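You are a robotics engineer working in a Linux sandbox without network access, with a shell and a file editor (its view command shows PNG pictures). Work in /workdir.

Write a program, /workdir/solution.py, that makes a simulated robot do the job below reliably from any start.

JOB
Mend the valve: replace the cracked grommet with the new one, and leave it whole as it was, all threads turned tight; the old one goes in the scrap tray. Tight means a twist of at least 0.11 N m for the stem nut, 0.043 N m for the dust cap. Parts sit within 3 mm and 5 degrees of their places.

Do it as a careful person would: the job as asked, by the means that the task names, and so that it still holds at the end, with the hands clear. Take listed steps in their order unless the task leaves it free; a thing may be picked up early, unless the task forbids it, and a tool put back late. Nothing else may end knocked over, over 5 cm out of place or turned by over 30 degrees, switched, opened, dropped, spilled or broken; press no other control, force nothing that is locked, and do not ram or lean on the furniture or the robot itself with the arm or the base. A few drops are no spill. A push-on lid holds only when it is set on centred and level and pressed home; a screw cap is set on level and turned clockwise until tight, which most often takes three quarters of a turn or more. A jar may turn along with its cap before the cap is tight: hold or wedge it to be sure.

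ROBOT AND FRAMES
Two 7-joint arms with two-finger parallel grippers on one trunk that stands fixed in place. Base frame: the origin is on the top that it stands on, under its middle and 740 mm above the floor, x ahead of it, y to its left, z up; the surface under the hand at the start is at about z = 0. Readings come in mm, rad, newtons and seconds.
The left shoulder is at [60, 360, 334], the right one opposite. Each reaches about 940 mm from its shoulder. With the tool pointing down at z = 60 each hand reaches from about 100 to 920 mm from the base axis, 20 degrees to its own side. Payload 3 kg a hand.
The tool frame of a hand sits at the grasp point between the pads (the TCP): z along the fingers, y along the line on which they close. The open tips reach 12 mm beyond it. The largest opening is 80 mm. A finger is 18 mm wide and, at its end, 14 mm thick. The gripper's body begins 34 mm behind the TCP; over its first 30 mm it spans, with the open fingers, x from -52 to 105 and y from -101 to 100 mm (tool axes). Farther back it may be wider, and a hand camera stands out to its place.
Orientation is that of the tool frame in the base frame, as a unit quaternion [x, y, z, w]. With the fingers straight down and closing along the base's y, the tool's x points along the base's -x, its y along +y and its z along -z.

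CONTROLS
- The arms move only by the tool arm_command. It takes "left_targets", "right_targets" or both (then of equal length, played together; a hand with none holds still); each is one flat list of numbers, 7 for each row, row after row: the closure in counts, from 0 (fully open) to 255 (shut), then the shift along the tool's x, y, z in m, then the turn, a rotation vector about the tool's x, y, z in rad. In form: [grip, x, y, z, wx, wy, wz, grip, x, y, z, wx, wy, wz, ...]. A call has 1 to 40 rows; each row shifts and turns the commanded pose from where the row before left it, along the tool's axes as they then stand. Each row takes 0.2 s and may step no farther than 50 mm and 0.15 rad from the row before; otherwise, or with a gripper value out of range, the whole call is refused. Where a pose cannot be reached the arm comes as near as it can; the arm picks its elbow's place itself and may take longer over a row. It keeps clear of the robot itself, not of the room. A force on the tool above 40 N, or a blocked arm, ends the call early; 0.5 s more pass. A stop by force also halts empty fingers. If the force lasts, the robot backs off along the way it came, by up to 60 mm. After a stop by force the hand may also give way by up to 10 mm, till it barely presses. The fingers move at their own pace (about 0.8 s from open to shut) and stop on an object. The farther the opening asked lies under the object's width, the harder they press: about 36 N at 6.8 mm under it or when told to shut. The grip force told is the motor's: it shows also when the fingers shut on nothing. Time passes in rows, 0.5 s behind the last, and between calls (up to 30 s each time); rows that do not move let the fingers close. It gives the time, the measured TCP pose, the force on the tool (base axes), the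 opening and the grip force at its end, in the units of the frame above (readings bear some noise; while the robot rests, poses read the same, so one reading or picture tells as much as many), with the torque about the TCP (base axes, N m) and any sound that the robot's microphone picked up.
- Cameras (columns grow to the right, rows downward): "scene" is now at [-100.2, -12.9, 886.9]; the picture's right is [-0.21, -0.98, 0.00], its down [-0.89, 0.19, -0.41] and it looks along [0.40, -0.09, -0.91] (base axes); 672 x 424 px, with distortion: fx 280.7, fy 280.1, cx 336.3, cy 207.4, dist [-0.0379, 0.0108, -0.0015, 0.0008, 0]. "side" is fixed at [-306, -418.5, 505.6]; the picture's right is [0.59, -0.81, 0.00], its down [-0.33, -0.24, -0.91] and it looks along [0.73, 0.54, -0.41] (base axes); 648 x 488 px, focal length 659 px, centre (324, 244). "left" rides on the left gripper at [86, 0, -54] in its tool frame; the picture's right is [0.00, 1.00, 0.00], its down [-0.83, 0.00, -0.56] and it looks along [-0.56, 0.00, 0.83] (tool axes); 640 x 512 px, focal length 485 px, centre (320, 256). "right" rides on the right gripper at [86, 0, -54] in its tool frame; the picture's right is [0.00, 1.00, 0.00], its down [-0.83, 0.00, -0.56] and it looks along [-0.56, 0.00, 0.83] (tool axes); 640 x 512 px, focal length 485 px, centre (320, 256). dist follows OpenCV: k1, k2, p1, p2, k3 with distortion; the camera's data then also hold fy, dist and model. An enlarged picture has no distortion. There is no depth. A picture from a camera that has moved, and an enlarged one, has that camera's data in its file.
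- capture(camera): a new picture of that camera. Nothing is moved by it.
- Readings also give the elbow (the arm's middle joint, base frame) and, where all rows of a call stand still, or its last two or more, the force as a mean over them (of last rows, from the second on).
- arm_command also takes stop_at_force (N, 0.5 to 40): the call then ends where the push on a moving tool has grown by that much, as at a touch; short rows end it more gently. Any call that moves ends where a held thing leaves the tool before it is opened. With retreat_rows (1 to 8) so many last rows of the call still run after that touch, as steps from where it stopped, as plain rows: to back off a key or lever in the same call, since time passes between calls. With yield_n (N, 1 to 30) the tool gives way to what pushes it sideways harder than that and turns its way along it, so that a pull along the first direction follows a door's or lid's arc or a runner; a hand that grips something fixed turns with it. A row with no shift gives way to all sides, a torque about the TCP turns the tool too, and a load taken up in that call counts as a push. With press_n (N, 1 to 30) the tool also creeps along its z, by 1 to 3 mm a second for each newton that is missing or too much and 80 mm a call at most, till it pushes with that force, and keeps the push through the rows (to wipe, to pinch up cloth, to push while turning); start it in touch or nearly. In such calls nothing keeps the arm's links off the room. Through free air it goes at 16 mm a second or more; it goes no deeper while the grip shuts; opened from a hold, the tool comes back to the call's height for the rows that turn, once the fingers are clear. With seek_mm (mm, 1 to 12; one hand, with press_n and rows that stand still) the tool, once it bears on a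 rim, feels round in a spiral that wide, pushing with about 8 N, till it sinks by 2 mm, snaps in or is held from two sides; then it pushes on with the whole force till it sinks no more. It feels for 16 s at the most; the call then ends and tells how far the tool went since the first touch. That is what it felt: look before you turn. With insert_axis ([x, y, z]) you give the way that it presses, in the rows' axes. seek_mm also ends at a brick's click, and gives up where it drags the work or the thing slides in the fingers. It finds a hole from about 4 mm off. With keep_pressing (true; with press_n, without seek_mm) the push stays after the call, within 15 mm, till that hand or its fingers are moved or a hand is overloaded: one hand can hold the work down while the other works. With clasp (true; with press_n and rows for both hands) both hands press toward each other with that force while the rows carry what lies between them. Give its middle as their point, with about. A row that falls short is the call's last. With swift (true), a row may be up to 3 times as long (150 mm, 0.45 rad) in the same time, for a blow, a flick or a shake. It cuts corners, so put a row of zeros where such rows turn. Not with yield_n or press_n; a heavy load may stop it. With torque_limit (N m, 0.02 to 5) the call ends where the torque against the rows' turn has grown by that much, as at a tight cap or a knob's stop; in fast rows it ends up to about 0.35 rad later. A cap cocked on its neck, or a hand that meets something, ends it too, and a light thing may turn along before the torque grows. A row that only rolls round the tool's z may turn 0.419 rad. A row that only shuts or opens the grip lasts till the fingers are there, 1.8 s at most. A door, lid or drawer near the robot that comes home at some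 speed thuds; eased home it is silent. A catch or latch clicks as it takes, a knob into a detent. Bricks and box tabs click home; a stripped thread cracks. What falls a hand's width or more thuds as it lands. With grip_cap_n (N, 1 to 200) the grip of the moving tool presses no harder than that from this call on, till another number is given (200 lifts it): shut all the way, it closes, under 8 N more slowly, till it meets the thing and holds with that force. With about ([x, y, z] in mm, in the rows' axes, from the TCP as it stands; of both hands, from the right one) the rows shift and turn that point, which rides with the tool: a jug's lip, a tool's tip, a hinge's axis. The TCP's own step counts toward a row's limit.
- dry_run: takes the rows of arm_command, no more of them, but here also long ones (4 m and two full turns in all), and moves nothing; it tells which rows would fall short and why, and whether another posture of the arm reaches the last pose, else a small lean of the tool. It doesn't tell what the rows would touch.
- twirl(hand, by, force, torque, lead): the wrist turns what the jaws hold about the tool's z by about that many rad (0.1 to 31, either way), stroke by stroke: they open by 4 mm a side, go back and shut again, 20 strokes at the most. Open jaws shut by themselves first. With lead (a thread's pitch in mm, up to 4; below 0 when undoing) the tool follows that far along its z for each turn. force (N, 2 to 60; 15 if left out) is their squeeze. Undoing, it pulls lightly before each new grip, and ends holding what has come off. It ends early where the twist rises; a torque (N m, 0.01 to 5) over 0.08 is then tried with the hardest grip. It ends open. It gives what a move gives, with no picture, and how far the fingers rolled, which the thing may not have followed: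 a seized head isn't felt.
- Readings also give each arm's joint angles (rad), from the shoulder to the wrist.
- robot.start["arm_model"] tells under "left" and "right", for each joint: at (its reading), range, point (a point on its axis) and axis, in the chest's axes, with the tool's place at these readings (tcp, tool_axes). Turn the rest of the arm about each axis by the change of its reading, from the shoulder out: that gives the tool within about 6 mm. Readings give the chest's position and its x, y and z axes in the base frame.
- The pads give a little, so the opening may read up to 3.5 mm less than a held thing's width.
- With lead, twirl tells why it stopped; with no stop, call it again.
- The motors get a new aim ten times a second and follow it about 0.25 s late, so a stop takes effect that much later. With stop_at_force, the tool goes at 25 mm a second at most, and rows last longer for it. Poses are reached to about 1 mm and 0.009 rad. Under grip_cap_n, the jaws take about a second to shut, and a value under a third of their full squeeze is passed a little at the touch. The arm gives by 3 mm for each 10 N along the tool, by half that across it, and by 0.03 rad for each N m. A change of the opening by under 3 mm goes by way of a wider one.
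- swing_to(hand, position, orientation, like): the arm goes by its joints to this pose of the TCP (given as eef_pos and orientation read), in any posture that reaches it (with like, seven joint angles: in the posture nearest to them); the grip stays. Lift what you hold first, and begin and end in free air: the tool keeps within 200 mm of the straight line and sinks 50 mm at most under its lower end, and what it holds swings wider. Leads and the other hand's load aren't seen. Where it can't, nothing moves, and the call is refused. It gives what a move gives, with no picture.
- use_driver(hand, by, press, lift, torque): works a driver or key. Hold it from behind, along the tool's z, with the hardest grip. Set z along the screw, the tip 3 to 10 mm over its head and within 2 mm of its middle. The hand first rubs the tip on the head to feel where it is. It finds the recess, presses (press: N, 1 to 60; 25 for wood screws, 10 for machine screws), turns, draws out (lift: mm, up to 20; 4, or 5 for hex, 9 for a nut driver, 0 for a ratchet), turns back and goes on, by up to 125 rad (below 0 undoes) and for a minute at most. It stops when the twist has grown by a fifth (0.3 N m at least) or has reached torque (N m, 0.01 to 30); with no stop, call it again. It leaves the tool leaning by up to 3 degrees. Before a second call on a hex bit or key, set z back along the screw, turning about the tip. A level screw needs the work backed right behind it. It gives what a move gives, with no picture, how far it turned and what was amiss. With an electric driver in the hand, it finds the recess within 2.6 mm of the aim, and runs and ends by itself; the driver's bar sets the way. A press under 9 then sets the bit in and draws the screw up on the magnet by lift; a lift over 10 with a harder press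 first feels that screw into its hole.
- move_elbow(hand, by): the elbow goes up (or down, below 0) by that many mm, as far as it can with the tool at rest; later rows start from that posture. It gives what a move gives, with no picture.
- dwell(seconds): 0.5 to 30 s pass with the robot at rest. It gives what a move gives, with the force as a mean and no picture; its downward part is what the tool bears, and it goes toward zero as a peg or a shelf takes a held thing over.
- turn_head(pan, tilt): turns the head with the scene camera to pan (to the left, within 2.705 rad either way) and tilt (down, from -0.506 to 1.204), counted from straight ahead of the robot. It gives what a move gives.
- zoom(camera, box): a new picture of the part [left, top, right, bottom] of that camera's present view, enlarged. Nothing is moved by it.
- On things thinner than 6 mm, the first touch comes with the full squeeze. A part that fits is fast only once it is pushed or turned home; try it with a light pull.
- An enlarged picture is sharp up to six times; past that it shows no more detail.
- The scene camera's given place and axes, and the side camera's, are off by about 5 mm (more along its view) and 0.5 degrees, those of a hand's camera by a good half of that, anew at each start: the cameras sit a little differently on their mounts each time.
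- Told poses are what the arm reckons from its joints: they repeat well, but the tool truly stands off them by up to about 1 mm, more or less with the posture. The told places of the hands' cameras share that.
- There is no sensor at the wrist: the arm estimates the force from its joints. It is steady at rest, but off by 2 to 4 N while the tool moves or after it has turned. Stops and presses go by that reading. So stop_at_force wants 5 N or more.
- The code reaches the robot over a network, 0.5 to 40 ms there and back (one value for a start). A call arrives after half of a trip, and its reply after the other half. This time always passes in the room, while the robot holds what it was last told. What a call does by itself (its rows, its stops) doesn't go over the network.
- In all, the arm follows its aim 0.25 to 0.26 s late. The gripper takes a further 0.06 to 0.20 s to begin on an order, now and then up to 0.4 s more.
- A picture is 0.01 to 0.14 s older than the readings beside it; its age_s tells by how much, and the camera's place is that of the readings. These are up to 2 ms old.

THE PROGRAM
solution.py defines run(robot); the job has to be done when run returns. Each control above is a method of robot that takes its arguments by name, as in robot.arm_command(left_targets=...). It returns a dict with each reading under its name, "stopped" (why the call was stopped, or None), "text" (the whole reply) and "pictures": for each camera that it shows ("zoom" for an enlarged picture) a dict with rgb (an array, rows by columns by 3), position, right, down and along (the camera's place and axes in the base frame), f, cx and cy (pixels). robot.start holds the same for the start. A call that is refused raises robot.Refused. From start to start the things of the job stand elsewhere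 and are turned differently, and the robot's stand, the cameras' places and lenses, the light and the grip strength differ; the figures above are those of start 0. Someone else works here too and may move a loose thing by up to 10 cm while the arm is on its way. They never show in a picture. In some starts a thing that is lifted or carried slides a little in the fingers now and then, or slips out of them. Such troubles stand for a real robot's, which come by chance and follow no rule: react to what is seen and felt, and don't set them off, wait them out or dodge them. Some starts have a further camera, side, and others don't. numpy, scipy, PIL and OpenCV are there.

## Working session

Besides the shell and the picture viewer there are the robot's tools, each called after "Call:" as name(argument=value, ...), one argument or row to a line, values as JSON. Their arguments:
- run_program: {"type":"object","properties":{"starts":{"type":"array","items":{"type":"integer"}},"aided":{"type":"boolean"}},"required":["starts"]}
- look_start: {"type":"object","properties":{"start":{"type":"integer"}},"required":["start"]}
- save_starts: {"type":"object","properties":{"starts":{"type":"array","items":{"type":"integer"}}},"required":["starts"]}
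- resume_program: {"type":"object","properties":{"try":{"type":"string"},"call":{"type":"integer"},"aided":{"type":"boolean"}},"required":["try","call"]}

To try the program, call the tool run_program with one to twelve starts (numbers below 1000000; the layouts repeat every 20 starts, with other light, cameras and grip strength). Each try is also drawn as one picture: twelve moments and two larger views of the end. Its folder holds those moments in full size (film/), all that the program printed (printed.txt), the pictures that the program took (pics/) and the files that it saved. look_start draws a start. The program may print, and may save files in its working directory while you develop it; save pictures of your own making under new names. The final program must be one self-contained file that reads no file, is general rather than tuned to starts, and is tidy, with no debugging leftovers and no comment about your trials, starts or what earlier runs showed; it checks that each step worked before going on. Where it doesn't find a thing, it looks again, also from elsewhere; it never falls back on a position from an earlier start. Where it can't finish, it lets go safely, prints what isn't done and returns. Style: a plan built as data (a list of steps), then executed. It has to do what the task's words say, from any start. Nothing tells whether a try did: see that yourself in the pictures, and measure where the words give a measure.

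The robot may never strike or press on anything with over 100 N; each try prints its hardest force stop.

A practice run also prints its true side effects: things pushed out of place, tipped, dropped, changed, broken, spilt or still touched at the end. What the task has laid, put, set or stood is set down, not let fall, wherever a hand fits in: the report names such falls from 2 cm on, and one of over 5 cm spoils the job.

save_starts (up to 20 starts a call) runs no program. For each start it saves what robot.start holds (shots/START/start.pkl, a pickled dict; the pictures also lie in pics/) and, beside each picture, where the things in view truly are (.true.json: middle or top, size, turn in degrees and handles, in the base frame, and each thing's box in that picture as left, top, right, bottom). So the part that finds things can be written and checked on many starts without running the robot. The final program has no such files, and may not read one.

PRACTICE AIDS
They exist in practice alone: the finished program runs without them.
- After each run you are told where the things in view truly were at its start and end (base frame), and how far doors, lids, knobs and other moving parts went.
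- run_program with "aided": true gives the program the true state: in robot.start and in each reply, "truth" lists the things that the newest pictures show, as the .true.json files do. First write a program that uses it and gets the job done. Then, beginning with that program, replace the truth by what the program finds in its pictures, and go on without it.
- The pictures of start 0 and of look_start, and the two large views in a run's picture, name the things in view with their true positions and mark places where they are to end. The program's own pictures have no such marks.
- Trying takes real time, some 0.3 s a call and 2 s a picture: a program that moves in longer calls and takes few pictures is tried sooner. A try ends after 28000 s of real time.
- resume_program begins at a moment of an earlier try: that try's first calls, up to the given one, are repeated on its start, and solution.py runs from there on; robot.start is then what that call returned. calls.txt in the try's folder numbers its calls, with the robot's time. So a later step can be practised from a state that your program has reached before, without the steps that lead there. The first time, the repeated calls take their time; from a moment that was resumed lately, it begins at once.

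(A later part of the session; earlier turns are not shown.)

```bash
cd /workdir && cat src/a_head.py src/d_job.py
```

```text
"""Mend the valve in the vise: swap its cracked grommet for the new one.

One arm strips the stem, parks the good parts on the table, lays the old grommet in the
scrap tray and builds the valve up again. Lengths are in mm, angles in degrees, forces in N.
"""
from collections import defaultdict
from contextlib import suppress
from dataclasses import dataclass, field, replace
from functools import cached_property
from itertools import chain, groupby, islice, product

import cv2
import numpy as np
from scipy.ndimage import map_coordinates
from scipy.optimize import least_squares, minimize
from scipy.spatial.transform import Rotation


class Trouble(Exception):
    """A step did not work out; it may be tried again."""


# ---------------------------------------------------------------- the things of the job

@dataclass(frozen=True)
class Part:
    name: str
    colour: str
    rings: tuple          # its outline from the underside up: (radius, height, corners)
    bores: tuple          # radius of the hole in its underside and in its top
    width: float          # between the pads
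    seat: float           # height of its underside on the whole valve
    hold: float           # the TCP grips it this far over its underside
    pitch: float = 0      # of its thread
    thread: float = 0     # from where its thread takes down to its seat
    spread: float = 0     # how far its faces force the jaws apart once it is tight

    @property
    def height(self):
        return self.rings[-1][1]

    @property
    def has_flats(self):
        return self.rings[-1][2] != ROUND


ROUND = 48
GROMMET = ((8.0, 0, ROUND), (8.5, 1, ROUND), (8.5, 7, ROUND), (8.0, 8, ROUND))
OLD = Part("cracked grommet", "brown", GROMMET, (4.9, 4.9), width=17, seat=58, hold=12)
NEW = Part("new grommet", "black", GROMMET, (4.9, 4.9), width=17, seat=58, hold=12)
WASHER = Part("seat washer", "gold", ((9.5, 0, ROUND), (9.5, 3.3, ROUND), (9.0, 4, ROUND)),
              (4.95, 4.95), width=19, seat=66, hold=10.5)
NUT = Part("stem nut", "grey", ((7.5, 0, ROUND), (8.66, 4, 6), (8.66, 15, 6)),
           (4.9, 4.9), width=15, seat=70, hold=15, pitch=1.05, thread=7, spread=0.9)
CAP = Part("dust cap", "red", ((6.3, 0, ROUND), (6.35, 9, ROUND), (5.2, 13, ROUND)),
           (3.9, 0), width=12, seat=90, hold=13, pitch=0.8, thread=3, spread=0.35)

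STEM_TOP, JAW_TOP = 100, 38
# Plate, jaws, valve body, spindle, its bearing and its handle: from x to x, half width and height, round the stem.
VISE = ((-40, 60, 57, 10), (-29, 29, 36, JAW_TOP), (-6, 6, 34, 50),
        (29, 80, 4, 26), (46, 58, 13, 32), (74, 80, 32, 25))
BRACKET = (-40, 62, 30, 115)   # the same for the foot of the head's mast, round the base's origin
TRAY_SIZE, TRAY_RIM, TRAY_FLOOR = (120, 90), 28, 4
LEAFLET_SIZE, LEAFLET_SLOPE = (195, 420, 270), 1.9
BOARD, PEG_SHOULDER, PEG_TOP = 10, 16, 26
TIP = 12                  # the finger tips reach this far beyond the TCP
TRAVEL = 128              # a TCP this high carries a part over everything on the bench
X, Y, Z = np.eye(3)


# ---------------------------------------------------------------- geometry

def turn(axis, degrees=1):
    return Rotation.from_rotvec(np.radians(degrees) * np.asarray(axis)).as_matrix()


def wrap(degrees, period=360):
    return (degrees + period / 2) % period - period / 2


def heading(vector):
    return np.degrees(np.arctan2(vector[1], vector[0]))


def at_height(point, z):
    return np.array([point[0], point[1], z], float)


def apart(a, b):
    """The distance between two points as seen from above."""
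    return np.linalg.norm(np.asarray(a)[..., :2] - np.asarray(b)[..., :2], axis=-1)


def ring(radius, z, corners=ROUND):
    angles = np.arange(corners) * 2 * np.pi / corners
    return np.stack([radius * np.cos(angles), radius * np.sin(angles), np.full(corners, float(z))], 1)


def slab(back, front, half, z):
    """Points all over a level rectangle."""
    xs, ys = (np.linspace(low, high, int((high - low) / 4) + 2) for low, high in ((back, front), (-half, half)))
    return np.array([(x, y, z) for x in xs for y in ys])


def leaflet_height(behind_foot):
    return np.clip(LEAFLET_SLOPE * behind_foot, 0, LEAFLET_SIZE[2])


@dataclass
class Stance:
    """A pose of the tool: pointing down, turned by yaw, and then leaning by a rotation vector."""
    point: np.ndarray
    yaw: float
    lean: np.ndarray = field(default_factory=lambda: np.zeros(3))

    @property
    def axes(self):
        return turn(self.lean) @ turn(Z, self.yaw) @ turn(Y, 180)

    def raised(self, by):
        return replace(self, point=self.point + by * Z)

    def leaning(self, degrees):
        """The stance, leaning about the line on which the fingers close."""
        return replace(self, lean=degrees * turn(Z, self.yaw) @ Y)

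    def toward(self, other, share):
        return Stance(*(a + share * (b - a) for a, b in zip(vars(self).values(), vars(other).values())))


@dataclass
class Pose:
    """Where a part is: its middle, and its axes (z from underside to top, y across two flats)."""
    middle: np.ndarray
    axes: np.ndarray
    score: float = 0.0

    @property
    def tilt(self):
        return np.degrees(np.arccos(np.clip(self.axes[2, 2], -1, 1)))

    @property
    def spin(self):
        return heading(self.axes[:, 1]) - 90


def standing(part, point, floor, spin=0):
    return Pose(at_height(point, floor + part.height / 2), turn(Z, spin))


def spins(part):
    return range(0, 60, 10) if part.has_flats else (0,)


def depth(part, axes):
    """How far the part's lowest point lies under its middle."""
    return -min((ring(radius, z - part.height / 2, corners) @ axes[2]).min() for radius, z, corners in part.rings)


def floor_under(part, pose):
    return pose.middle[2] - depth(part, pose.axes)


def level_ways(part):
    """The axes of all the ways in which a part can lie on a level floor."""
    upright = [turn(Z, spin) @ turn(Y, over) for spin in spins(part) for over in ((0, 180) if part.pitch else (0,))]
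    return upright + [turn(Z, way) @ turn(X, 90) for way in range(0, 360 if part.pitch else 180, 10)]


def leaning_ways(part):
    """The axes of ways in which it can lean on something."""
    return [turn(Z, way) @ turn(Y, tilt) @ turn(Z, spin) for way in range(0, 360, 30)
            for tilt in ((30, 60, 120, 150) if part.pitch else (30, 60)) for spin in spins(part)[::2]]


# ---------------------------------------------------------------- the job

class Job:
    CARRY, SPIN, WRENCH = 15, 12, 30    # the squeezes for carrying, for running a thread down and for a firm twist
    SLACK = 10                          # the open jaws stand this much wider than the part
    LEANS = (-20, 42)                   # how far the hand can lean about its y with the finger tips on the table

    def __init__(self, robot):
        self.robot = robot
        self.head = Camera(robot, "scene")
        self.arms = [Arm(robot, side) for side in ("right", "left")]
        self.arm, self.idle = self.arms
        self.valve = self.vise = self.block = self.tray = self.bench = self.overview = None
        self.sector = self.swing = None  # the yaws that the hand can take on the stem, and the length of a stroke
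        self.on_stem = {OLD, WASHER, NUT, CAP}
        self.home = {}                  # for each seat: how high the hand's camera saw its part at first
        self.loose = {}                 # where each part that lies about was last seen
        self.strays = []                # small things beside the part that was last looked at
        self.held = None

    # ---- room for the hand

    def tops(self, but=None):
        length, width = np.array(TRAY_SIZE) / 2 - 2
        rim = [(length * u, width * v, TRAY_RIM - TRAY_FLOOR)
               for a in np.linspace(-1, 1, 25) for b in (-1, 1) for u, v in ((a, b), (b, a))]
        stem = [ring(part.width / 2 + 1, part.seat + part.height, 8) for part in self.on_stem - {but}]
        stem.append(ring(5, STEM_TOP, 8))
        parts = [pose.middle + ring(9, depth(part, pose.axes), 8) for part, pose in self.loose.items() if part != but]
        others = np.concatenate([self.bench.tops, *self.strays])
        for pose in self.loose.values():
            others = others[apart(others, pose.middle) > 18]
        return np.concatenate([self.vise, at_height(self.valve, 0) + np.concatenate(stem),
                               self.tray.middle + np.array(rim) @ self.tray.axes.T, others, *parts])

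    def roomiest(self, part, *choices, enough=12, floor=0):
        """A stance in reach, from the first choice that has one: its first with enough room, or else its roomiest."""
        arm, tops = self.arm, self.tops(but=part)
        tops = tops[tops[:, 2] > floor + 3]
        for stances in choices:
            tight = []
            for stance in stances:
                way_down = [stance.raised(by) for by in range(0, 30, 6 if stance.lean.any() else 30)]
                way_down += [stance.raised(30).toward(arm.over(stance), share) for share in (0, 0.15, 0.5, 1)]
                room = min(clearance(tops, each, part.width + self.SLACK) for each in way_down)
                if room >= enough and arm.reaches(stance):
                    return stance
                if 2 < room < enough:
                    tight.append((room, stance))
            for _, stance in sorted(tight, key=lambda each: -round(each[0]))[:60]:
                if arm.reaches(stance):
                    return stance
        raise Trouble(f"there is no room for the hand at the {part.name}")

    def untwist(self):
        """Undo the twist that gathers in the upper arm, if the hand is empty and well clear of the robot."""
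        arm = self.arm
        if abs(arm.joints[2]) > 0.4 and not self.held and apart([Z, self.idle.shoulder], arm.point).min() > 210:
            arm.lift(180)
            arm.swivel(arm.joints[2])

    def go_over(self, point, yaw, z=TRAVEL):
        """Take the hand over a point, by a way that is high enough to pass all that is tall."""
        arm, point = self.arm, at_height(point, z)
        self.idle.make_way(point)
        if apart(point, arm.point) > 25 or abs(yaw - arm.yaw) > 10:
            for level in (max(z, TRAVEL, arm.point[2]), 200, 300):
                start, goal = Stance(at_height(arm.point, level), arm.yaw), Stance(at_height(point, level), yaw)
                way = (start.toward(goal, share) for share in np.linspace(0, 1, 20))
                if all(clearance(self.bench.tall, stance, 30) > 10 for stance in way):
                    break
            arm.lift(level)
            self.untwist()
            arm.move(arm.at(goal.point, yaw))
            self.untwist()
        if np.linalg.norm(point - arm.point) > 2 or abs(yaw - arm.yaw) > 1:
            arm.settle(arm.at(point, yaw), within=2)

    def go_to_see(self, part, place, z=TRAVEL, shun=()):
        """Take the hand to where its camera shows a place, turned well away from the yaws to shun."""
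        arm = self.arm
        yaws = sorted(arm.yaws(place), key=lambda yaw: -min([85] + [abs(yaw - side) for side in shun]))
        stances = (arm.at(at_height(place + Stance(place, yaw).axes @ [back - place[2] / 4, aside, 0], z), yaw)
                   for yaw, (back, aside) in product(yaws, ((25, 0), (60, 0), (-25, 0), (25, 50), (25, -50))))
        stance = self.roomiest(part, stances)
        self.go_over(stance.point, stance.yaw, z)

    def go_to_bare_spot(self, part, near, z, lean=None):
        """Go over a roomy spot of the table and see that it is still bare; gives the stance down there."""
        def stances(spot):
            # A hand that closes toward the shoulder is free to lean both ways.
            choice = (None, 30) if lean is None else (heading(spot - arm.shoulder) + 90, 180)
            return (Stance(at_height(spot, z), yaw).leaning(lean or 0) for yaw in arm.yaws(spot, *choice))

        arm, spots = self.arm, self.bench.free
        spots = spots[np.argsort(apart(spots, near) + self.bench.cramped)][::7]
        taken = [pose.middle for other, pose in self.loose.items() if other != part]
        for _ in range(4):
            good = (spot for spot in spots if arm.ease(spot) > 30 and all(apart(spot, other) > 70 for other in taken))
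            stance = self.roomiest(part, chain.from_iterable(map(stances, islice(good, 300))))
            self.go_over(stance.point, stance.yaw)
            view, foot = arm.camera.capture(), at_height(stance.point, 0)
            if all(view.sample(view.bare, foot + ring(radius, 0)).all() for radius in (5, 15, 25)):
                return stance
            taken.append(stance.point)
        raise Trouble(f"there is no bare spot for the {part.name}")

    # ---- looking

    def map_bench(self, view):
        self.overview, self.vise = view, find_vise(view, self.valve)
        self.bench = Bench(view, self.valve, self.block, self.arms)

    def look_round(self):
        """Look at the whole bench again; gives, for each small change since the first look, where it may lie."""
        self.arm.rest()
        view = self.head.zoom(Z, 0.48)
        self.tray, self.block = find_tray(view) or self.tray, find_block(view)
        self.bench = Bench(view, self.valve, self.block, self.arms)
        ratio = np.log((cv2.blur(view.rgb, (3, 3)) + 20.0) / (cv2.blur(self.overview.rgb, (3, 3)) + 20.0))
        changed = np.abs(ratio - np.median(ratio, (0, 1))).max(2) > 0.15
        patches = blobs(cv2.morphologyEx(changed.astype(np.uint8), cv2.MORPH_CLOSE, disc(5)), 15)
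        return [[view.ground(patch.mean(0), z) for z in (6, 18, JAW_TOP + 6)] for patch in patches if len(patch) < 900]

    def calibrate(self, part, pose):
        """Look at a part from several sides: that tells how the hand's camera sits and where the part is."""
        arm, sightings, middle = self.arm, [], pose.middle
        arm.camera.mount = np.zeros(6)
        sector = arm.sector(at_height(middle, 135))
        across = Stance(middle, sector.mean()).axes[:, 1]
        for z, swing, aside in ((200, 0, 0), (135, -90, 0), (135, 0, 30), (135, 0, -30), (135, 90, 0)):
            stance = arm.at(at_height(middle + aside * across, z), np.clip(sector.mean() + swing, *sector))
            if not arm.reaches(stance):
                continue
            self.go_over(stance.point, stance.yaw, z)
            view = arm.camera.look(middle, 40 if sightings else 70)
            seen = recognise(view, part, [Pose(middle, pose.axes)], 10 if sightings else 50, (X, Y, Z))
            if seen is None:
                raise Trouble(f"the hand's camera does not show the {part.name}")
            sightings.append((view.picture, (seen.middle - view.eye) @ view.axes))
            middle = view.ground(view.project(seen.middle), middle[2])

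        def misfit(unknown):
            errors = [unknown[2:5] / 3, unknown[5:] / 0.3]
            for picture, seen in sightings:
                view = View(picture, unknown[2:])
                local = (at_height(unknown, middle[2]) - view.eye) @ view.axes
< truncated lines 323-500 >
...   leaning = [(lean, -lean / 10) for lean in (10, -10, 25, *self.LEANS)]
        proper = defaultdict(list)
        for (lean, aside), yaw in product(upright + leaning, yaws):
            stance = stance_at(yaw, lean, aside)
            tipping = np.linalg.norm(self.righted(pose, stance).lean - stance.lean)
            proper[round((-tipping if pose.tilt > 45 else abs(lean)) + 3 * abs(aside))].append(stance)
        rough = [[stance_at(yaw, lean, aside, pose.middle[2] + TIP - 2) for yaw in arm.yaws(pose.middle, span=165)]
                 for lean, aside in upright]
        return self.roomiest(part, *map(proper.get, sorted(proper)), *rough, enough=5 if floor > 2 else 12, floor=floor)

    def righted(self, pose, stance):
        """The stance, leaning so that the part gripped in it is as nearly upright as can be."""
        across, axis = stance.axes[:, 1], pose.axes[:, 2]
        lacking = np.degrees(np.arctan2(np.cross(axis, Z) @ across, axis[2]))
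        return stance.leaning(np.clip(stance.lean @ across + lacking, *self.LEANS))

    def seize(self, part):
        """Grip a loose part as it lies and lift it a little; gives the stance of the grip."""
        arm = self.arm
        arm.opening = part.width + self.SLACK
        stance = self.grasp(part)
        self.go_over(stance.point, stance.yaw)
        first = self.see_loose(part, 30)
        stance = self.grasp(part)
        self.go_over(stance.point, stance.yaw)
        arm.move(stance.raised(30), step=30)
        try:
            pose = self.see_loose(part, 6)
        except Trouble:
            # From so low down, something beside the part can hide it.
            arm.move(arm.over(stance))
            pose = self.see_loose(part, 6)
            arm.move(stance.raised(30), step=30)
        stance.point += pose.middle - first.middle
        self.close_on(part, stance, self.CARRY, floor_under(part, pose))
        self.held = part
        arm.move(arm.stance.raised(30), step=7)
        return stance

    def stand_in_the_open(self, part, grip):
        """Set a seized part down on open table, tipped toward upright so that it falls onto its next side."""
        arm, bench, pose = self.arm, self.bench, self.loose[part]
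        stance = self.righted(pose, grip)
        tipping = stance.axes @ grip.axes.T
        hanging = tipping @ (pose.middle - grip.point)
        z = max(tip_depth(stance), depth(part, tipping @ pose.axes) - hanging[2])
        drawbacks = np.abs(arm.ease(bench.free) - 130) + bench.cramped + apart(bench.free, pose.middle) / 2
        openness = np.minimum(bench.room, 75) - drawbacks / 5
        goal = self.go_to_bare_spot(part, bench.free[openness.argmax()], z, stance.lean @ stance.axes[:, 1])
        arm.move(goal.raised(25))
        place = goal.point + turn(Z, goal.yaw - grip.yaw) @ hanging
        self.loose[part] = standing(part, place, 0)
        self.lower(part, goal)
        self.identify(part, [self.loose[part].middle])

    def pick_up(self, part):
        """Take a loose part, upright and in the middle of the pads."""
        for _ in range(5):
            grip, pose = self.seize(part), self.loose[part]
            proper = at_height(pose.middle, floor_under(part, pose) + part.hold)
            if pose.tilt < 5 and not grip.lean.any() and np.linalg.norm(grip.point - proper) < 1:
                del self.loose[part]
                return
            self.stand_in_the_open(part, grip)
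        raise Trouble(f"the {part.name} does not stand up")

    def yaw_on_stem(self, part, point, sense, spin=None):
        """The yaw to hold a part at on the stem; for a threaded one, where a stroke in that sense begins."""
        if not part.pitch:
            return self.roomiest(part, (Stance(point, yaw) for yaw in self.arm.yaws(point)
                                        if self.sector[0] <= yaw <= self.sector[1]), enough=0).yaw
        yaw = self.sector.mean() - sense * self.swing / 2
        if spin is not None and part.has_flats:
            yaw += wrap(spin - yaw, 60)
            yaw += 60 * np.sign(np.clip(yaw, *self.sector) - yaw)
        return yaw

    def grip_on_stem(self, part, sense, squeeze):
        arm, pose = self.arm, self.see_on_stem(part, STEM_TOP)
        if pose is None:
            raise Trouble(f"the {part.name} is not on the stem")
        point = at_height(self.valve, floor_under(part, pose) + part.hold)
        yaw = self.yaw_on_stem(part, point, sense, pose.spin)
        arm.opening = part.width + self.SLACK
        arm.send(arm.roll(yaw - arm.yaw))
        self.close_on(part, Stance(point, yaw), squeeze)

    def stroke(self, sense):
        """How far the wrist turns in its next stroke; sense 1 undoes."""
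        return np.clip(self.arm.yaw + sense * self.swing, *self.sector) - self.arm.yaw

    def regrip(self, part, sense, rise):
        """After a stroke: follow the thread, open, swing back and shut again."""
        arm = self.arm
        arm.send(arm.rise(rise) + arm.jaws(part.width + self.SLACK) + arm.roll(-sense * self.swing) + arm.jaws(0))
        self.check_hold(part)

    def screw(self, part, turns):
        """Turn the gripped part clockwise."""
        left = 360 * turns
        while left > 10:
            stroke = min(-self.stroke(-1), left)
            self.arm.send(self.arm.roll(-stroke))
            left -= stroke
            if left > 10:
                self.regrip(part, -1, -part.pitch * stroke / 360)

    def draw_off(self, part):
        """Take a part off the stem. A threaded one is undone till it follows a light pull."""
        arm = self.arm
        self.grip_on_stem(part, 1, self.WRENCH if part.pitch else self.CARRY)
        if part.pitch:
            for _ in range(int((part.thread / part.pitch + 2) * 360 / self.swing)):
                level, stroke = arm.point[2], self.stroke(1)
                arm.send(arm.roll(stroke) + arm.rise(3))
                if arm.point[2] > level + 1.7:
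                    break
                self.regrip(part, 1, part.pitch * stroke / 360 - 3)
            else:
                raise Trouble(f"the {part.name} does not come undone")
        arm.move(Stance(at_height(self.valve, STEM_TOP + part.hold + 6), arm.yaw), step=5)
        self.check_hold(part)
        self.held = part
        self.on_stem.remove(part)

    def in_tray(self, part):
        if part not in self.loose:
            return False
        off_middle = (self.loose[part].middle - self.tray.middle) @ self.tray.axes
        return np.all(np.abs(off_middle[:2]) < np.array(TRAY_SIZE) / 2 - 6)

    # ---- the actions of the plan

    def survey(self, _):
        """Find the valve, the block and the tray, and choose the arm that reaches them best."""
        for arm in self.arms:
            arm.rest()
        self.head.mount = np.zeros(6)
        for pan, tilt in ((0.1, 1.2), (0.1, 1.05), (-0.4, 1.15), (0.6, 1.15)):
            self.robot.turn_head(pan=pan, tilt=tilt)
            view = self.head.zoom(Z, 0.48)
            self.valve, self.block, self.tray = find_valve(view), find_block(view), find_tray(view)
            if not any(thing is None for thing in (self.valve, self.block, self.tray)):
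                self.idle, self.arm = sorted(self.arms, key=lambda arm: min(
                    arm.ease(self.valve) - 25, arm.ease(self.block), arm.ease(self.tray.middle) + 60))
                self.idle.make_way(self.valve)
                return self.map_bench(self.head.zoom(Z, 0.48))
        raise Trouble("the valve, the new grommet or the scrap tray is not to be seen")

    def sight_valve(self, _):
        """Fix the stem's axis with the hand's camera, and set what the head camera saw right by it."""
        shift = self.calibrate(CAP, standing(CAP, self.valve, CAP.seat)) - self.valve
        self.valve, self.block, self.tray.middle = self.valve + shift, self.block + shift, self.tray.middle + shift
        self.head.mount[:3] = shift @ self.overview.axes
        self.map_bench(self.head.view(self.overview.picture))
        self.loose[NEW] = standing(NEW, self.block, PEG_SHOULDER)
        self.sector = self.arm.sector(*(at_height(self.valve, part.seat + part.hold) for part in (CAP, OLD)))
        self.swing = min(180, np.ptp(self.sector) // 60 * 60)

    def take(self, part):
        """Get the part into the hand, from wherever it is."""
        if part in self.on_stem:
            self.draw_off(part)
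        else:
            self.pick_up(part)

    def park(self, part):
        """Stand the held part on the table near the valve."""
        self.set_down(part, self.go_to_bare_spot(part, self.valve, part.hold), 0)

    def scrap(self, part):
        """Lay the held part in the scrap tray."""
        arm = self.arm
        self.see_tray()
        spots = [self.tray.middle + self.tray.axes @ [u, v, part.hold + 1]
                 for u in (0, -15, 15, -30, 30) for v in (0, -18, 18)]
        spots.sort(key=lambda spot: -min(arm.ease(spot), 0))
        along = heading(self.tray.axes[:, 0])
        stances = (arm.at(spot, yaw) for spot in spots for yaw in arm.yaws(spot, along))
        self.set_down(part, self.roomiest(part, stances, enough=9), TRAY_FLOOR)

    def slip_on(self, part):
        """Slide the held part down the stem, till it sits or its thread has taken."""
        arm = self.arm
        yaw = self.yaw_on_stem(part, at_height(self.valve, part.seat + part.hold), -1)
        self.go_over(self.valve, yaw)
        pose = self.see_in_hand(part)
        if pose.tilt > 5:
            raise Trouble(f"the {part.name} is askew in the fingers")
        underside = pose.middle - pose.axes[:, 2] * part.height / 2
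        home = Stance(at_height(self.valve, part.seat + part.thread) + arm.point - underside, yaw)
        entry = STEM_TOP - part.seat - part.thread
        arm.settle(home.raised(entry + 4), step=6)
        for height, step, forces in ((entry - 4, 1, (6, 6)), (2.5, 2, (8, 10, 10, 10))):
            # Rubbing on the stem also stops the arm; only a stop that comes again and again is a jam.
            if all(arm.feel(home.raised(height), step, force) for force in forces):
                raise Trouble(f"the {part.name} does not slide down the stem")
        arm.feel(home.raised(-3))
        self.on_stem.add(part)
        self.held = None
        self.check_hold(part)
        if part.pitch:
            self.screw(part, 1)
        self.let_go(part)
        if self.gap(part) > part.thread + 2:
            raise Trouble(f"the {part.name} sits too high")

    def run_down(self, part):
        """Spin the part down its thread, to just short of its seat."""
        for _ in range(4):
            turns = (self.gap(part) - 0.5) / part.pitch
            if turns < 0.5:
                return
            self.grip_on_stem(part, -1, self.SPIN)
            self.screw(part, turns - 0.2)
            self.let_go(part)
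        raise Trouble(f"the {part.name} does not run down its thread")

    def tighten(self, part):
        """Turn on till the part stands and its faces force the jaws apart.

        Against the wrench's squeeze that takes about twice the twist that counts as tight. The jaws
        open before they ride over a corner, behind which they would turn the part back.
        """
        arm = self.arm
        self.grip_on_stem(part, -1, self.WRENCH)
        for _ in range(int(1080 / self.swing)):
            closest, left = arm.width, -self.stroke(-1)
            while left > 0:
                step = min(9 if arm.width < closest + 0.15 else 4, left)
                arm.send(arm.roll(-step))
                closest, left = min(closest, arm.width), left - step
                if arm.width > closest + part.spread:
                    self.let_go(part)
                    if self.gap(part) > 1.5:
                        raise Trouble(f"the {part.name} jams over its seat")
                    return
            self.regrip(part, -1, -part.pitch * self.swing / 360)
        raise Trouble(f"the {part.name} does not get tight")

    def check_scrap(self, part):
        """See that the part still lies in the tray, and lay it back if not."""
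        self.see_tray()
        self.go_to_see(part, self.loose[part].middle)
        self.see_loose(part, 30)
        if not self.in_tray(part):
            self.take(part)
            self.scrap(part)

    def withdraw(self, _):
        self.arm.rest()

    # ---- after trouble

    def empty_hand(self):
        """Lift the hand clear, and stand what it still holds on the table."""
        arm, part = self.arm, self.held
        if part and self.holds(part):
            arm.move(arm.stance.raised(max(0, TRAVEL - arm.point[2])), step=8)
        if part and self.holds(part):
            self.look_round()
            stance = self.go_to_bare_spot(part, self.valve, part.hold)
            self.loose[part] = standing(part, stance.point, 0)
            arm.move(stance.raised(25))
            self.lower(part, stance, unsure=12)
        self.held = None
        arm.send(arm.jaws(max(arm.opening, arm.width + self.SLACK)))
        arm.lift()

    def regroup(self, part):
        """Find out anew where the part is, before a step is tried again."""
        self.empty_hand()
        if part:
            self.search(part)


@dataclass(frozen=True)
class Step:
    words: str
    part: Part
    actions: tuple


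PLAN = [
    Step("find the valve, the new grommet and the tray", None, (Job.survey, Job.sight_valve)),
    Step("take the dust cap off", CAP, (Job.take, Job.park)),
    Step("take the stem nut off", NUT, (Job.take, Job.park)),
    Step("take the seat washer off", WASHER, (Job.take, Job.park)),
    Step("lay the cracked grommet in the scrap tray", OLD, (Job.take, Job.scrap)),
    Step("fit the new grommet", NEW, (Job.take, Job.slip_on)),
    Step("fit the seat washer", WASHER, (Job.take, Job.slip_on)),
    Step("screw the stem nut tight", NUT, (Job.take, Job.slip_on, Job.run_down, Job.tighten)),
    Step("screw the dust cap tight", CAP, (Job.take, Job.slip_on, Job.run_down, Job.tighten)),
    Step("see that the cracked grommet is in the tray", OLD, (Job.check_scrap,)),
    Step("take the hand clear", None, (Job.withdraw,)),
]
ATTEMPTS = 6


def carry_out(job, step):
    for attempt in range(ATTEMPTS):
        try:
            if attempt:
                job.regroup(step.part)
            for action in step.actions:
                action(job, step.part)
            return True
        except Exception as trouble:
            print(f"{step.words}: {trouble}")
    # A cracked grommet that lies in a corner of the tray, out of the fingers' reach, does not hold up the rest.
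    return step.part == OLD and job.in_tray(OLD)


def run(robot):
    job = Job(robot)
    for number, step in enumerate(PLAN):
        if not carry_out(job, step):
            carry_out(job, Step("let go", None, (Job.regroup, Job.withdraw)))
            print("Not done:", "; ".join(left.words for left in PLAN[number:-1] or [step]))
            return
    print("The valve is mended.")
```

```bash
cd /workdir && sed -n 140,330p src/d_job.py
```

```text
            sightings.append((view.picture, (seen.middle - view.eye) @ view.axes))
            middle = view.ground(view.project(seen.middle), middle[2])

        def misfit(unknown):
            errors = [unknown[2:5] / 3, unknown[5:] / 0.3]
            for picture, seen in sightings:
                view = View(picture, unknown[2:])
                local = (at_height(unknown, middle[2]) - view.eye) @ view.axes
                errors += [(local[:2] * seen[2] / local[2] - seen[:2]) / 0.15, (local[2:] - seen[2:]) / 1.5]
            return np.concatenate(errors)

        fit = least_squares(misfit, np.append(middle[:2], np.zeros(6)))
        if np.abs(fit.fun).max() > 6:
            raise Trouble(f"the views of the {part.name} do not agree")
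        arm.camera.mount = fit.x[2:]
        return at_height(fit.x, middle[2])

    def see_on_stem(self, part, highest=4):
        """The part's pose on the stem, or None. It is sought up to highest over where its thread takes.

        Heights count from the first look, at which the part still sat home.
        """
        floors = np.arange(part.seat - 2, min(part.seat + part.thread + highest, STEM_TOP))
        guesses = [standing(part, self.valve, floor, spin) for floor, spin in product(floors, spins(part))]
        for aside in (0, -0.5, 0.5):
            self.go_over(self.valve, self.sector.mean() + aside * self.swing)
            view = self.arm.camera.look(at_height(self.valve, part.seat + 12))
            pose = recognise(view, part, guesses, 0.8, (Z, self.arm.axes[:, 1]), least=0.25 if part.pitch else 0.13)
            if pose:
                ray = pose.middle - view.eye
                seen = view.eye + ray * apart(self.valve, view.eye) / apart(pose.middle, view.eye)
                floor = part.seat + seen[2] - self.home.setdefault(part.seat, seen[2])
                return standing(part, self.valve, floor, pose.spin)
        return None

    def gap(self, part):
        """How far a part on the stem stands over its seat."""
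        pose = self.see_on_stem(part)
        if pose is None:
            raise Trouble(f"the {part.name} is not in its place")
        return floor_under(part, pose) - part.seat

    def see_in_hand(self, part):
        """The pose of the held part, which may have slid since it was gripped."""
        arm = self.arm
        middle = arm.point + arm.axes[:, 2] * (part.hold - part.height / 2 + 1)
        view = arm.camera.look(middle, 30)
        for tips, least in (((0,), 0.3), ((0, -12, 12, -24, 24), 0.2)):
            guesses = [Pose(middle + slid * arm.axes[:, 2], arm.axes @ turn(Y, 180 + tip) @ turn(Z, spin))
                       for slid, tip, spin in product((-1, 3, 7), tips, spins(part)[::3])]
            pose = recognise(view, part, guesses, 4, (X, Y, Z), (arm.axes[:, 1],), least)
            if pose and self.holds(part):
                # Only its size tells how far off it is; that is weighed against its being gripped mid-pad.
                ray = pose.middle - view.eye
                pose.middle -= 0.6 * ray * ((pose.middle - middle) @ arm.axes[:, 0]) / (ray @ arm.axes[:, 0])
                return pose
        raise Trouble(f"the {part.name} does not sit right between the fingers")

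    def see_loose(self, part, reach):
        """Look for the part within reach of where it was last seen, and note its pose."""
        last = self.loose[part]
        guesses = [Pose(last.middle, turn(Z, wrap(spin, 60)) @ last.axes) for spin in spins(part)]
        view = self.arm.camera.look(last.middle, reach + 32)
        pose = recognise(view, part, guesses, reach, least=0.33)
        if pose is None:
            raise Trouble(f"the {part.name} is not where it was")
        self.loose[part], self.strays = pose, find_strays(view, pose.middle)
        return pose

    def see_tray(self):
        """Go over the tray until all of it is in view."""
        for z in (170, 170, 220):
            self.go_to_see(OLD, self.tray.middle, z, shun=[self.arm.yaw] if z > 200 else [])
            tray = find_tray(self.arm.camera.capture())
            self.tray = tray or self.tray
            if tray and tray.score > 0.92:
                return
        raise Trouble("the scrap tray is not where it was")

    def identify(self, part, spots):
        """Look for a part round some neighbouring spots, however it lies, till it has been seen from two sides."""
        sides, views, sightings = [], [], []
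        while len(sightings) < 2:
            place = np.mean(spots, 0)
            if len(sides) > len(sightings) + 1 or self.bench.is_built_on(place):
                raise Trouble(f"the {part.name} is not to be seen there")
            self.go_to_see(part, place, shun=sides)
            sides.append(self.arm.yaw)
            view = self.arm.camera.look(place, 50 + apart(spots, place).max())
            guesses = [Pose(spot, axes) for spot in spots for axes in level_ways(part) + leaning_ways(part)]
            pose = recognise(view, part, guesses, 28, turns=(X, Y), least=0.27)
            if pose:
                views, sightings, spots = views + [view], sightings + [pose], [pose.middle]
        pose = triangulate(views, part, sightings)
        if pose is None:
            raise Trouble(f"what lies there is not the {part.name}")
        self.loose[part] = pose

    def search(self, part):
        """Find a part that is not where it should be: on the stem, where the bench has changed, then all over it."""
        last = self.loose.pop(part).middle if part in self.loose else self.arm.point
        known = [self.valve] + [pose.middle for pose in self.loose.values()]
        changes = sorted(self.look_round(), key=lambda ray: (apart(known, ray[0]).min() < 20, apart(ray[0], last)))
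        self.on_stem.discard(part)
        if self.see_on_stem(part, STEM_TOP):
            self.on_stem.add(part)
            return
        foot = at_height(self.valve, 0)
        peg = [[at_height(self.block, PEG_SHOULDER + 4)]] if part == NEW and self.block is not None else []
        vise = [[foot + STEM_TOP * Z], *([foot + spot] for spot in ring(25, JAW_TOP + 5, 4))]
        table = [ring(35, 6, 4) @ turn(Z, 45) + [x, y, 0] for x in range(50, 500, 100) for y in range(-350, 400, 100)]
        for spots in peg + changes[:8] + vise + sorted(table, key=lambda spots: apart(spots, last).mean()):
            with suppress(Trouble):
                return self.identify(part, spots)
        raise Trouble(f"the {part.name} is nowhere to be seen")

    # ---- handling

    def holds(self, part):
        """Whether the shut jaws stand as wide as the part; a loose one may be gripped any way round."""
        spans = [part.width] if part in self.on_stem else [part.width, part.height, np.hypot(part.width, part.height)]
        return self.arm.opening == 0 and max(min(spans) - 3.5, 1) < self.arm.width < max(spans) + 3

    def check_hold(self, part):
        if not self.holds(part):
            raise Trouble(f"the {part.name} is not between the fingers")

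    def close_on(self, part, stance, squeeze, floor=-np.inf):
        """Come down round the part and grip it; a flat one with the finger tips down at the floor."""
        arm = self.arm
        arm.opening = part.width + self.SLACK
        air = stance.point[2] - floor - tip_depth(stance)
        arm.move(stance.raised(15), step=20)
        if arm.feel(stance.raised(3 - min(air, 0)), step=4, force=12):
            raise Trouble(f"something is in the fingers' way at the {part.name}")
        if air > 2.5:
            arm.settle(stance, step=1)
        elif arm.feel(stance.raised(-2 if air < 0 else 0)):
            arm.send(arm.rise(0.4))
        arm.grip(squeeze)
        self.check_hold(part)

    def let_go(self, part):
        self.arm.send(self.arm.jaws(part.width + self.SLACK))
        self.held = None
        self.arm.move(self.arm.stance.raised(25), step=12)

    def lower(self, part, stance, unsure=4):
        """Lower the held part till it or a finger touches, and let go."""
        arm = self.arm
        arm.move(stance.raised(unsure), step=6)
        arm.feel(stance.raised(-4))
        self.check_hold(part)
        arm.send(arm.rise(1))
        self.let_go(part)

    def set_down(self, part, stance, floor):
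        """Stand the held part on the floor under this stance, and see that it stands there."""
        arm = self.arm
        self.go_over(stance.point, stance.yaw)
        arm.move(stance.raised(25), step=25)
        pose = self.see_in_hand(part)
        hanging = pose.middle - arm.point
        self.loose[part] = standing(part, stance.point + hanging, floor)
        height = floor + max(depth(part, pose.axes) - hanging[2], tip_depth(stance))
        self.lower(part, stance.raised(height - stance.point[2]))
        self.see_loose(part, 8)

    def grasp(self, part):
        """A stance that grips a loose part: as central and upright as can be, or so as to tip it up the farthest.

        Where there is no room for that, any grip on its upper half will do to fetch it out.
        """
        def stance_at(yaw, lean, aside, z=None):
            stance = Stance(pose.middle, yaw).leaning(lean)
            z = z or floor + (part.hold if lean == 0 and pose.tilt < 45 else tip_depth(stance) - 0.5)
            return replace(stance, point=at_height(pose.middle - stance.axes @ [aside, 0, 9], z))

        arm, pose = self.arm, self.loose[part]
        floor = floor_under(part, pose)
        if 8 < pose.tilt < 172:
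            yaws = arm.yaws(pose.middle, heading(pose.axes[:, 2]), 180)
        else:
            yaws = arm.yaws(pose.middle, *((pose.spin, 60) if part.has_flats else ()))
        upright = [(0, aside) for aside in (0, 3, -3, 6, -6)]
        leaning = [(lean, -lean / 10) for lean in (10, -10, 25, *self.LEANS)]
        proper = defaultdict(list)
        for (lean, aside), yaw in product(upright + leaning, yaws):
            stance = stance_at(yaw, lean, aside)
            tipping = np.linalg.norm(self.righted(pose, stance).lean - stance.lean)
            proper[round((-tipping if pose.tilt > 45 else abs(lean)) + 3 * abs(aside))].append(stance)
```

```bash
cd /workdir && cat src/c_arm.py
```

```text
# ---------------------------------------------------------------- the robot

class Camera:
    def __init__(self, robot, name):
        self.robot, self.name = robot, name
        self.first = robot.start["pictures"][name]
        self.mount = np.zeros(6)

    def view(self, picture):
        return View(picture, self.mount)

    def capture(self):
        return self.view(self.robot.capture(camera=self.name)["pictures"][self.name])

    def zoom(self, local, half):
        """An enlarged picture, half wide to each side of a point that is given in the camera's axes."""
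        whole = View(self.first)
        size = whole.size * np.clip(2 * half * whole.focal / local[2] / whole.size[0], 1 / 6, 1)
        corner = np.clip(whole.centre + whole.focal * local[:2] / local[2] - size / 2, 0, whole.size - size)
        box = [int(round(edge)) for edge in (*corner, *(corner + size))]
        return self.view(self.robot.zoom(camera=self.name, box=box)["pictures"]["zoom"])


class HandCamera(Camera):
    """Its place is reckoned from the tool's pose, so that what it finds and where the hand goes agree."""

    def __init__(self, arm):
        super().__init__(arm.robot, arm.side)
        first = View(self.first)
        self.arm, self.eye, self.axes = arm, (first.eye - arm.point) @ arm.axes, arm.axes.T @ first.axes

    def view(self, picture):
        right, down, along = (self.arm.axes @ self.axes).T
        position = self.arm.point + self.arm.axes @ self.eye
        return super().view(dict(picture, position=position, right=right, down=down, along=along))

    def look(self, point, half=40):
        return self.zoom(((point - self.arm.point) @ self.arm.axes - self.eye) @ self.axes, half)


class Arm:
    WRIST = 135             # how far the wrist is turned to either side of its middle
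    HAND = 207              # from the wrist to the TCP
    NEAREST, FARTHEST = 295, 780

    def __init__(self, robot, side):
        self.robot, self.side = robot, side
        self.sense = 1 if side == "right" else -1
        self.shoulder = np.add(robot.start["arm_model"][side]["point"][0], robot.start["chest position"])
        self.read(robot.start)
        self.opening, self.easy_joints = self.width, self.joints
        self.camera = HandCamera(self)

    def read(self, reply):
        self.point = np.array(reply[f"{self.side}_eef_pos"], float)
        self.axes = Rotation.from_quat(reply[f"{self.side}_orientation"]).as_matrix()
        self.joints = np.array(reply[f"{self.side}_joint angles"])
        self.width = reply[f"{self.side}_width"]
        self.stopped = reply["stopped"]
        middle = self.mid_yaw(self.point)
        self.yaw = middle + wrap(heading(self.axes[:, 1]) - 90 - middle)
        lean = Rotation.from_matrix(self.axes @ Stance(self.point, self.yaw).axes.T).as_rotvec(degrees=True)
        self.stance = Stance(self.point, self.yaw, lean)

    # ---- what it reaches

    def ease(self, point):
        """How far a point lies within the ring that this arm works in."""
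        distance = apart(point, self.shoulder)
        return np.minimum(distance - self.NEAREST, self.FARTHEST - distance)

    def mid_yaw(self, point):
        """The tool's yaw over this point when the wrist is in the middle of its range."""
        return heading(point - self.shoulder) + 45 * self.sense

    def yaws(self, point, base=None, period=15, span=WRIST):
        """The yaws base + n * period that the wrist can take over this point, the nearest first."""
        middle = self.mid_yaw(point)
        every = middle + wrap((self.yaw if base is None else base) - middle, period) + period * np.arange(-24, 25)
        return sorted(every[np.abs(every - middle) <= span], key=lambda yaw: abs(yaw - self.yaw))

    @staticmethod
    def closest(point):
        """How near to the shoulder the bent elbow brings an upright tool at this point's height."""
        return 88 + np.sqrt(max(0, 232 ** 2 - (point[2] - 127) ** 2))

    def at(self, point, yaw):
        """The tool at this point: upright, or leaning outward where the elbow cannot bend far enough."""
        distance = apart(point, self.shoulder)
        lean = np.degrees(np.arcsin(np.clip((self.closest(point) - distance) / self.HAND, 0, 0.5)))
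        return Stance(point, yaw, lean * np.cross(Z, point - self.shoulder) / distance)

    def over(self, stance):
        return self.at(at_height(stance.point, max(stance.point[2], TRAVEL)), stance.yaw)

    def reaches(self, *stances):
        """Whether the arm gets from here over the first stance and then through all of them."""
        for stance in stances:
            wrist = stance.point - self.HAND * stance.axes[:, 2]
            if apart(wrist, self.shoulder) < self.closest(stance.point) - 3:
                return False
        way = [self.stance, self.over(self.stance), self.over(stances[0]), *stances]
        rows = [row for start, goal in zip(way, way[1:]) for row in self.line(goal, 150, 45, start)]
        return "fall short" not in self.robot.dry_run(**self.targets(rows))["text"]

    def sector(self, *points):
        """The ends of the widest range of yaws through which the tool can turn at all these points."""
        def free(yaw):
            return self.reaches(*(Stance(point, yaw) for point in points))

        runs = [list(yaws) for good, yaws in groupby(sorted(self.yaws(points[0], period=10)), free) if good]
        widest = max(runs, key=len, default=[0])
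        if widest[-1] - widest[0] < 70:
            raise Trouble("the hand has no room to turn")
        return np.array([widest[0] + 4, widest[-1] - 4])

    # ---- rows

    def row(self, shift=(0, 0, 0), swing=(0, 0, 0)):
        return [[round(255 * max(0, 1 - self.opening / 80)), *(np.asarray(shift) / 1000), *swing]]

    def jaws(self, opening):
        self.opening = opening
        return self.row()

    def rise(self, distance):
        return self.row(np.round(distance * Z @ self.axes, 1))

    def roll(self, degrees):
        """Rows that turn the tool on the spot, anticlockwise as seen from above."""
        count = int(np.ceil(abs(degrees) / 23))
        return self.row(swing=(0, 0, -np.radians(degrees) / max(count, 1))) * count

    def line(self, goal, step, swing=8, start=None):
        """Rows that take the tool straight to a stance; their shifts count in tenths of a millimetre."""
        start = start or self.stance
        turning = abs(goal.yaw - start.yaw) + np.linalg.norm(goal.lean - start.lean)
        count = int(max(np.linalg.norm(goal.point - start.point) / step, turning / swing)) + 1
        rows, point, axes = [], start.point, start.axes
        for following in (start.toward(goal, k / count) for k in range(1, count + 1)):
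            shift = np.round((following.point - point) @ axes, 1)
            rows += self.row(shift, Rotation.from_matrix(axes.T @ following.axes).as_rotvec())
            point, axes = point + axes @ shift, following.axes
        return rows

    def targets(self, rows):
        return {f"{self.side}_targets": [float(number) for row in rows for number in row]}

    # ---- moves

    def send(self, rows, **options):
        """Play rows; tells whether all were played. A stop that was not asked for is trouble."""
        for first in range(0, len(rows), 40):
            self.read(self.robot.arm_command(**self.targets(rows[first:first + 40]), **options))
            if self.stopped and "stop_at_force" not in options:
                raise Trouble(self.stopped)
            if self.stopped:
                return False
        return True

    def move(self, goal, step=40):
        self.send(self.line(goal, step))

    def settle(self, goal, step=40, within=0.7):
        """Move, and take up what the arm fell short by."""
        for _ in range(3):
            self.move(goal, step)
            short = np.linalg.norm(goal.point - self.point)
            if not within < short < 12:
                break
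        if short > 3:
            raise Trouble(f"the {self.side} arm does not reach {np.round(goal.point)}")

    def feel(self, goal, step=0.5, force=5):
        """Creep toward a stance; tells whether something was touched on the way."""
        return not self.send(self.line(goal, step), stop_at_force=force)

    def grip(self, squeeze):
        self.send(self.jaws(0), grip_cap_n=squeeze)

    def lift(self, z=TRAVEL):
        if self.point[2] < z - 5:
            self.move(self.at(at_height(self.point, z), self.yaw), step=25)

    def rest(self):
        """Stand aside, high up and out of the head camera's view; first draw back from the wall ahead."""
        place = at_height(self.shoulder + [370, -140 * self.sense, 0], 380)
        if np.linalg.norm(place - self.point) > 20:
            self.lift(270)
            self.move(self.at(np.array([min(self.point[0], place[0]), self.point[1], place[2]]), self.yaw))
            self.move(Stance(place, self.mid_yaw(place)))

    def swivel(self, angle):
        """Turn the shoulder against the upper arm (rad), in steps so small that the tool stays where it is."""
        count = int(abs(angle) / 0.35) + 1
        pose = {"position": self.point.tolist(), "orientation": Rotation.from_matrix(self.axes).as_quat().tolist()}
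        with suppress(self.robot.Refused):
            for _ in range(count):
                like = self.joints + np.array([1, 0, -1, 0, 0, 0, 0]) * angle / count
                self.read(self.robot.swing_to(hand=self.side, like=like.tolist(), **pose))

    def make_way(self, point):
        """Turn the shoulder's narrow side to a point close by, where the other hand is to work."""
        angle = -np.radians(heading(point - self.shoulder)) - self.joints[0]
        if apart(point, self.shoulder) < 300 and abs(angle) > 0.2:
            self.swivel(angle)


class Bench:
    """How high things stand on the table and where it is free, as far as the head camera shows it."""
    STEP = 5

    def __init__(self, view, valve, block, arms):
        xs, ys = np.arange(-40, 620, self.STEP), np.arange(-480, 540, self.STEP)
        grid = np.stack([*np.meshgrid(xs, ys, indexing="ij"), np.zeros((len(xs), len(ys)))], -1)

        def distance(mask):
            return self.STEP * cv2.distanceTransform((~mask).astype(np.uint8), cv2.DIST_L2, 5)

        def large(mask):
            return distance(distance(~mask) > 17) < 17

        def shows(colour, z=0):
            return view.sample(view.colours[colour], grid + z * Z)

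        off_robot = np.min([apart(grid, Z) - 110] + [apart(grid, arm.shoulder) - 225 for arm in arms], 0)
        bare = view.sample(view.bare, grid)
        vise = (distance(shows("blue")) < 37) & (apart(grid, valve) < 85)
        unknown = ~bare & (off_robot > 0) & ~vise & (distance(shows("wood") | shows("yellow")) > 17)
        self.leaflet = find_leaflet(view, valve)
        other = large(unknown & (distance(view.sample(view.cover(view.project(self.leaflet)), grid)) > 12))
        # Whatever else is there is taken to rise like the leaflet, steeply from its near foot.
        ramp = np.zeros(bare.shape)
        for k in range(len(xs)):
            ramp[k] = ~bare[k] * (ramp[k - 1] + self.STEP * other[k])
        self.tall = np.concatenate([self.leaflet, grid[other] + np.outer(leaflet_height(ramp[other]), Z)])

        boards = grid[large(distance(distance(shows("wood", BOARD)) > 17) > 12)]
        boards[:, 2] = PEG_TOP if block is None else np.where(apart(boards, block) < 40, BOARD, PEG_TOP)
        self.tops = np.concatenate([self.tall, boards, slab(*BRACKET)])

        room = distance(~bare)
        free = (room > 37) & (off_robot > 0) & (grid[..., 0] > 110)
        cramped = 1.5 * np.maximum(130 - distance(large(unknown)), 0) + 2 * np.maximum(60 - off_robot, 0)
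        self.free, self.room, self.cramped = grid[free], room[free], cramped[free]

    def is_built_on(self, point):
        return np.any((apart(self.leaflet, point) < self.STEP) & (self.leaflet[:, 2] > 30))


def tip_depth(stance):
    """How far the lowest corner of the finger tips lies under the TCP."""
    return np.abs(stance.axes[2]) @ [9, 27, TIP]


def clearance(tops, stance, opening):
    """The least distance between the gripper and the tops of the things round it."""
    half = opening / 2
    # Fingers, body, camera and wrist as boxes in the tool's axes: two corners in x and |y|, and the end in z.
    boxes = [((-9, half), (9, half + 15), TIP), ((-10, half), (10, half + 19), 2), ((-11, half), (11, half + 25), -9),
             ((-25, 0), (25, 103), -34), ((-54, 0), (112, 20), -43),
             ((-48, 0), (48, 103), -95), ((-80, 0), (80, 80), -130)]
    local = (tops[apart(tops, stance.point) < 300] - stance.point) @ stance.axes
    flat = np.stack([local[:, 0], np.abs(local[:, 1])], 1)
    return min(np.hypot(apart(flat, np.clip(flat, low, high)), np.maximum(local[:, 2] - end, 0)).min(initial=99)
               for low, high, end in boxes)
```

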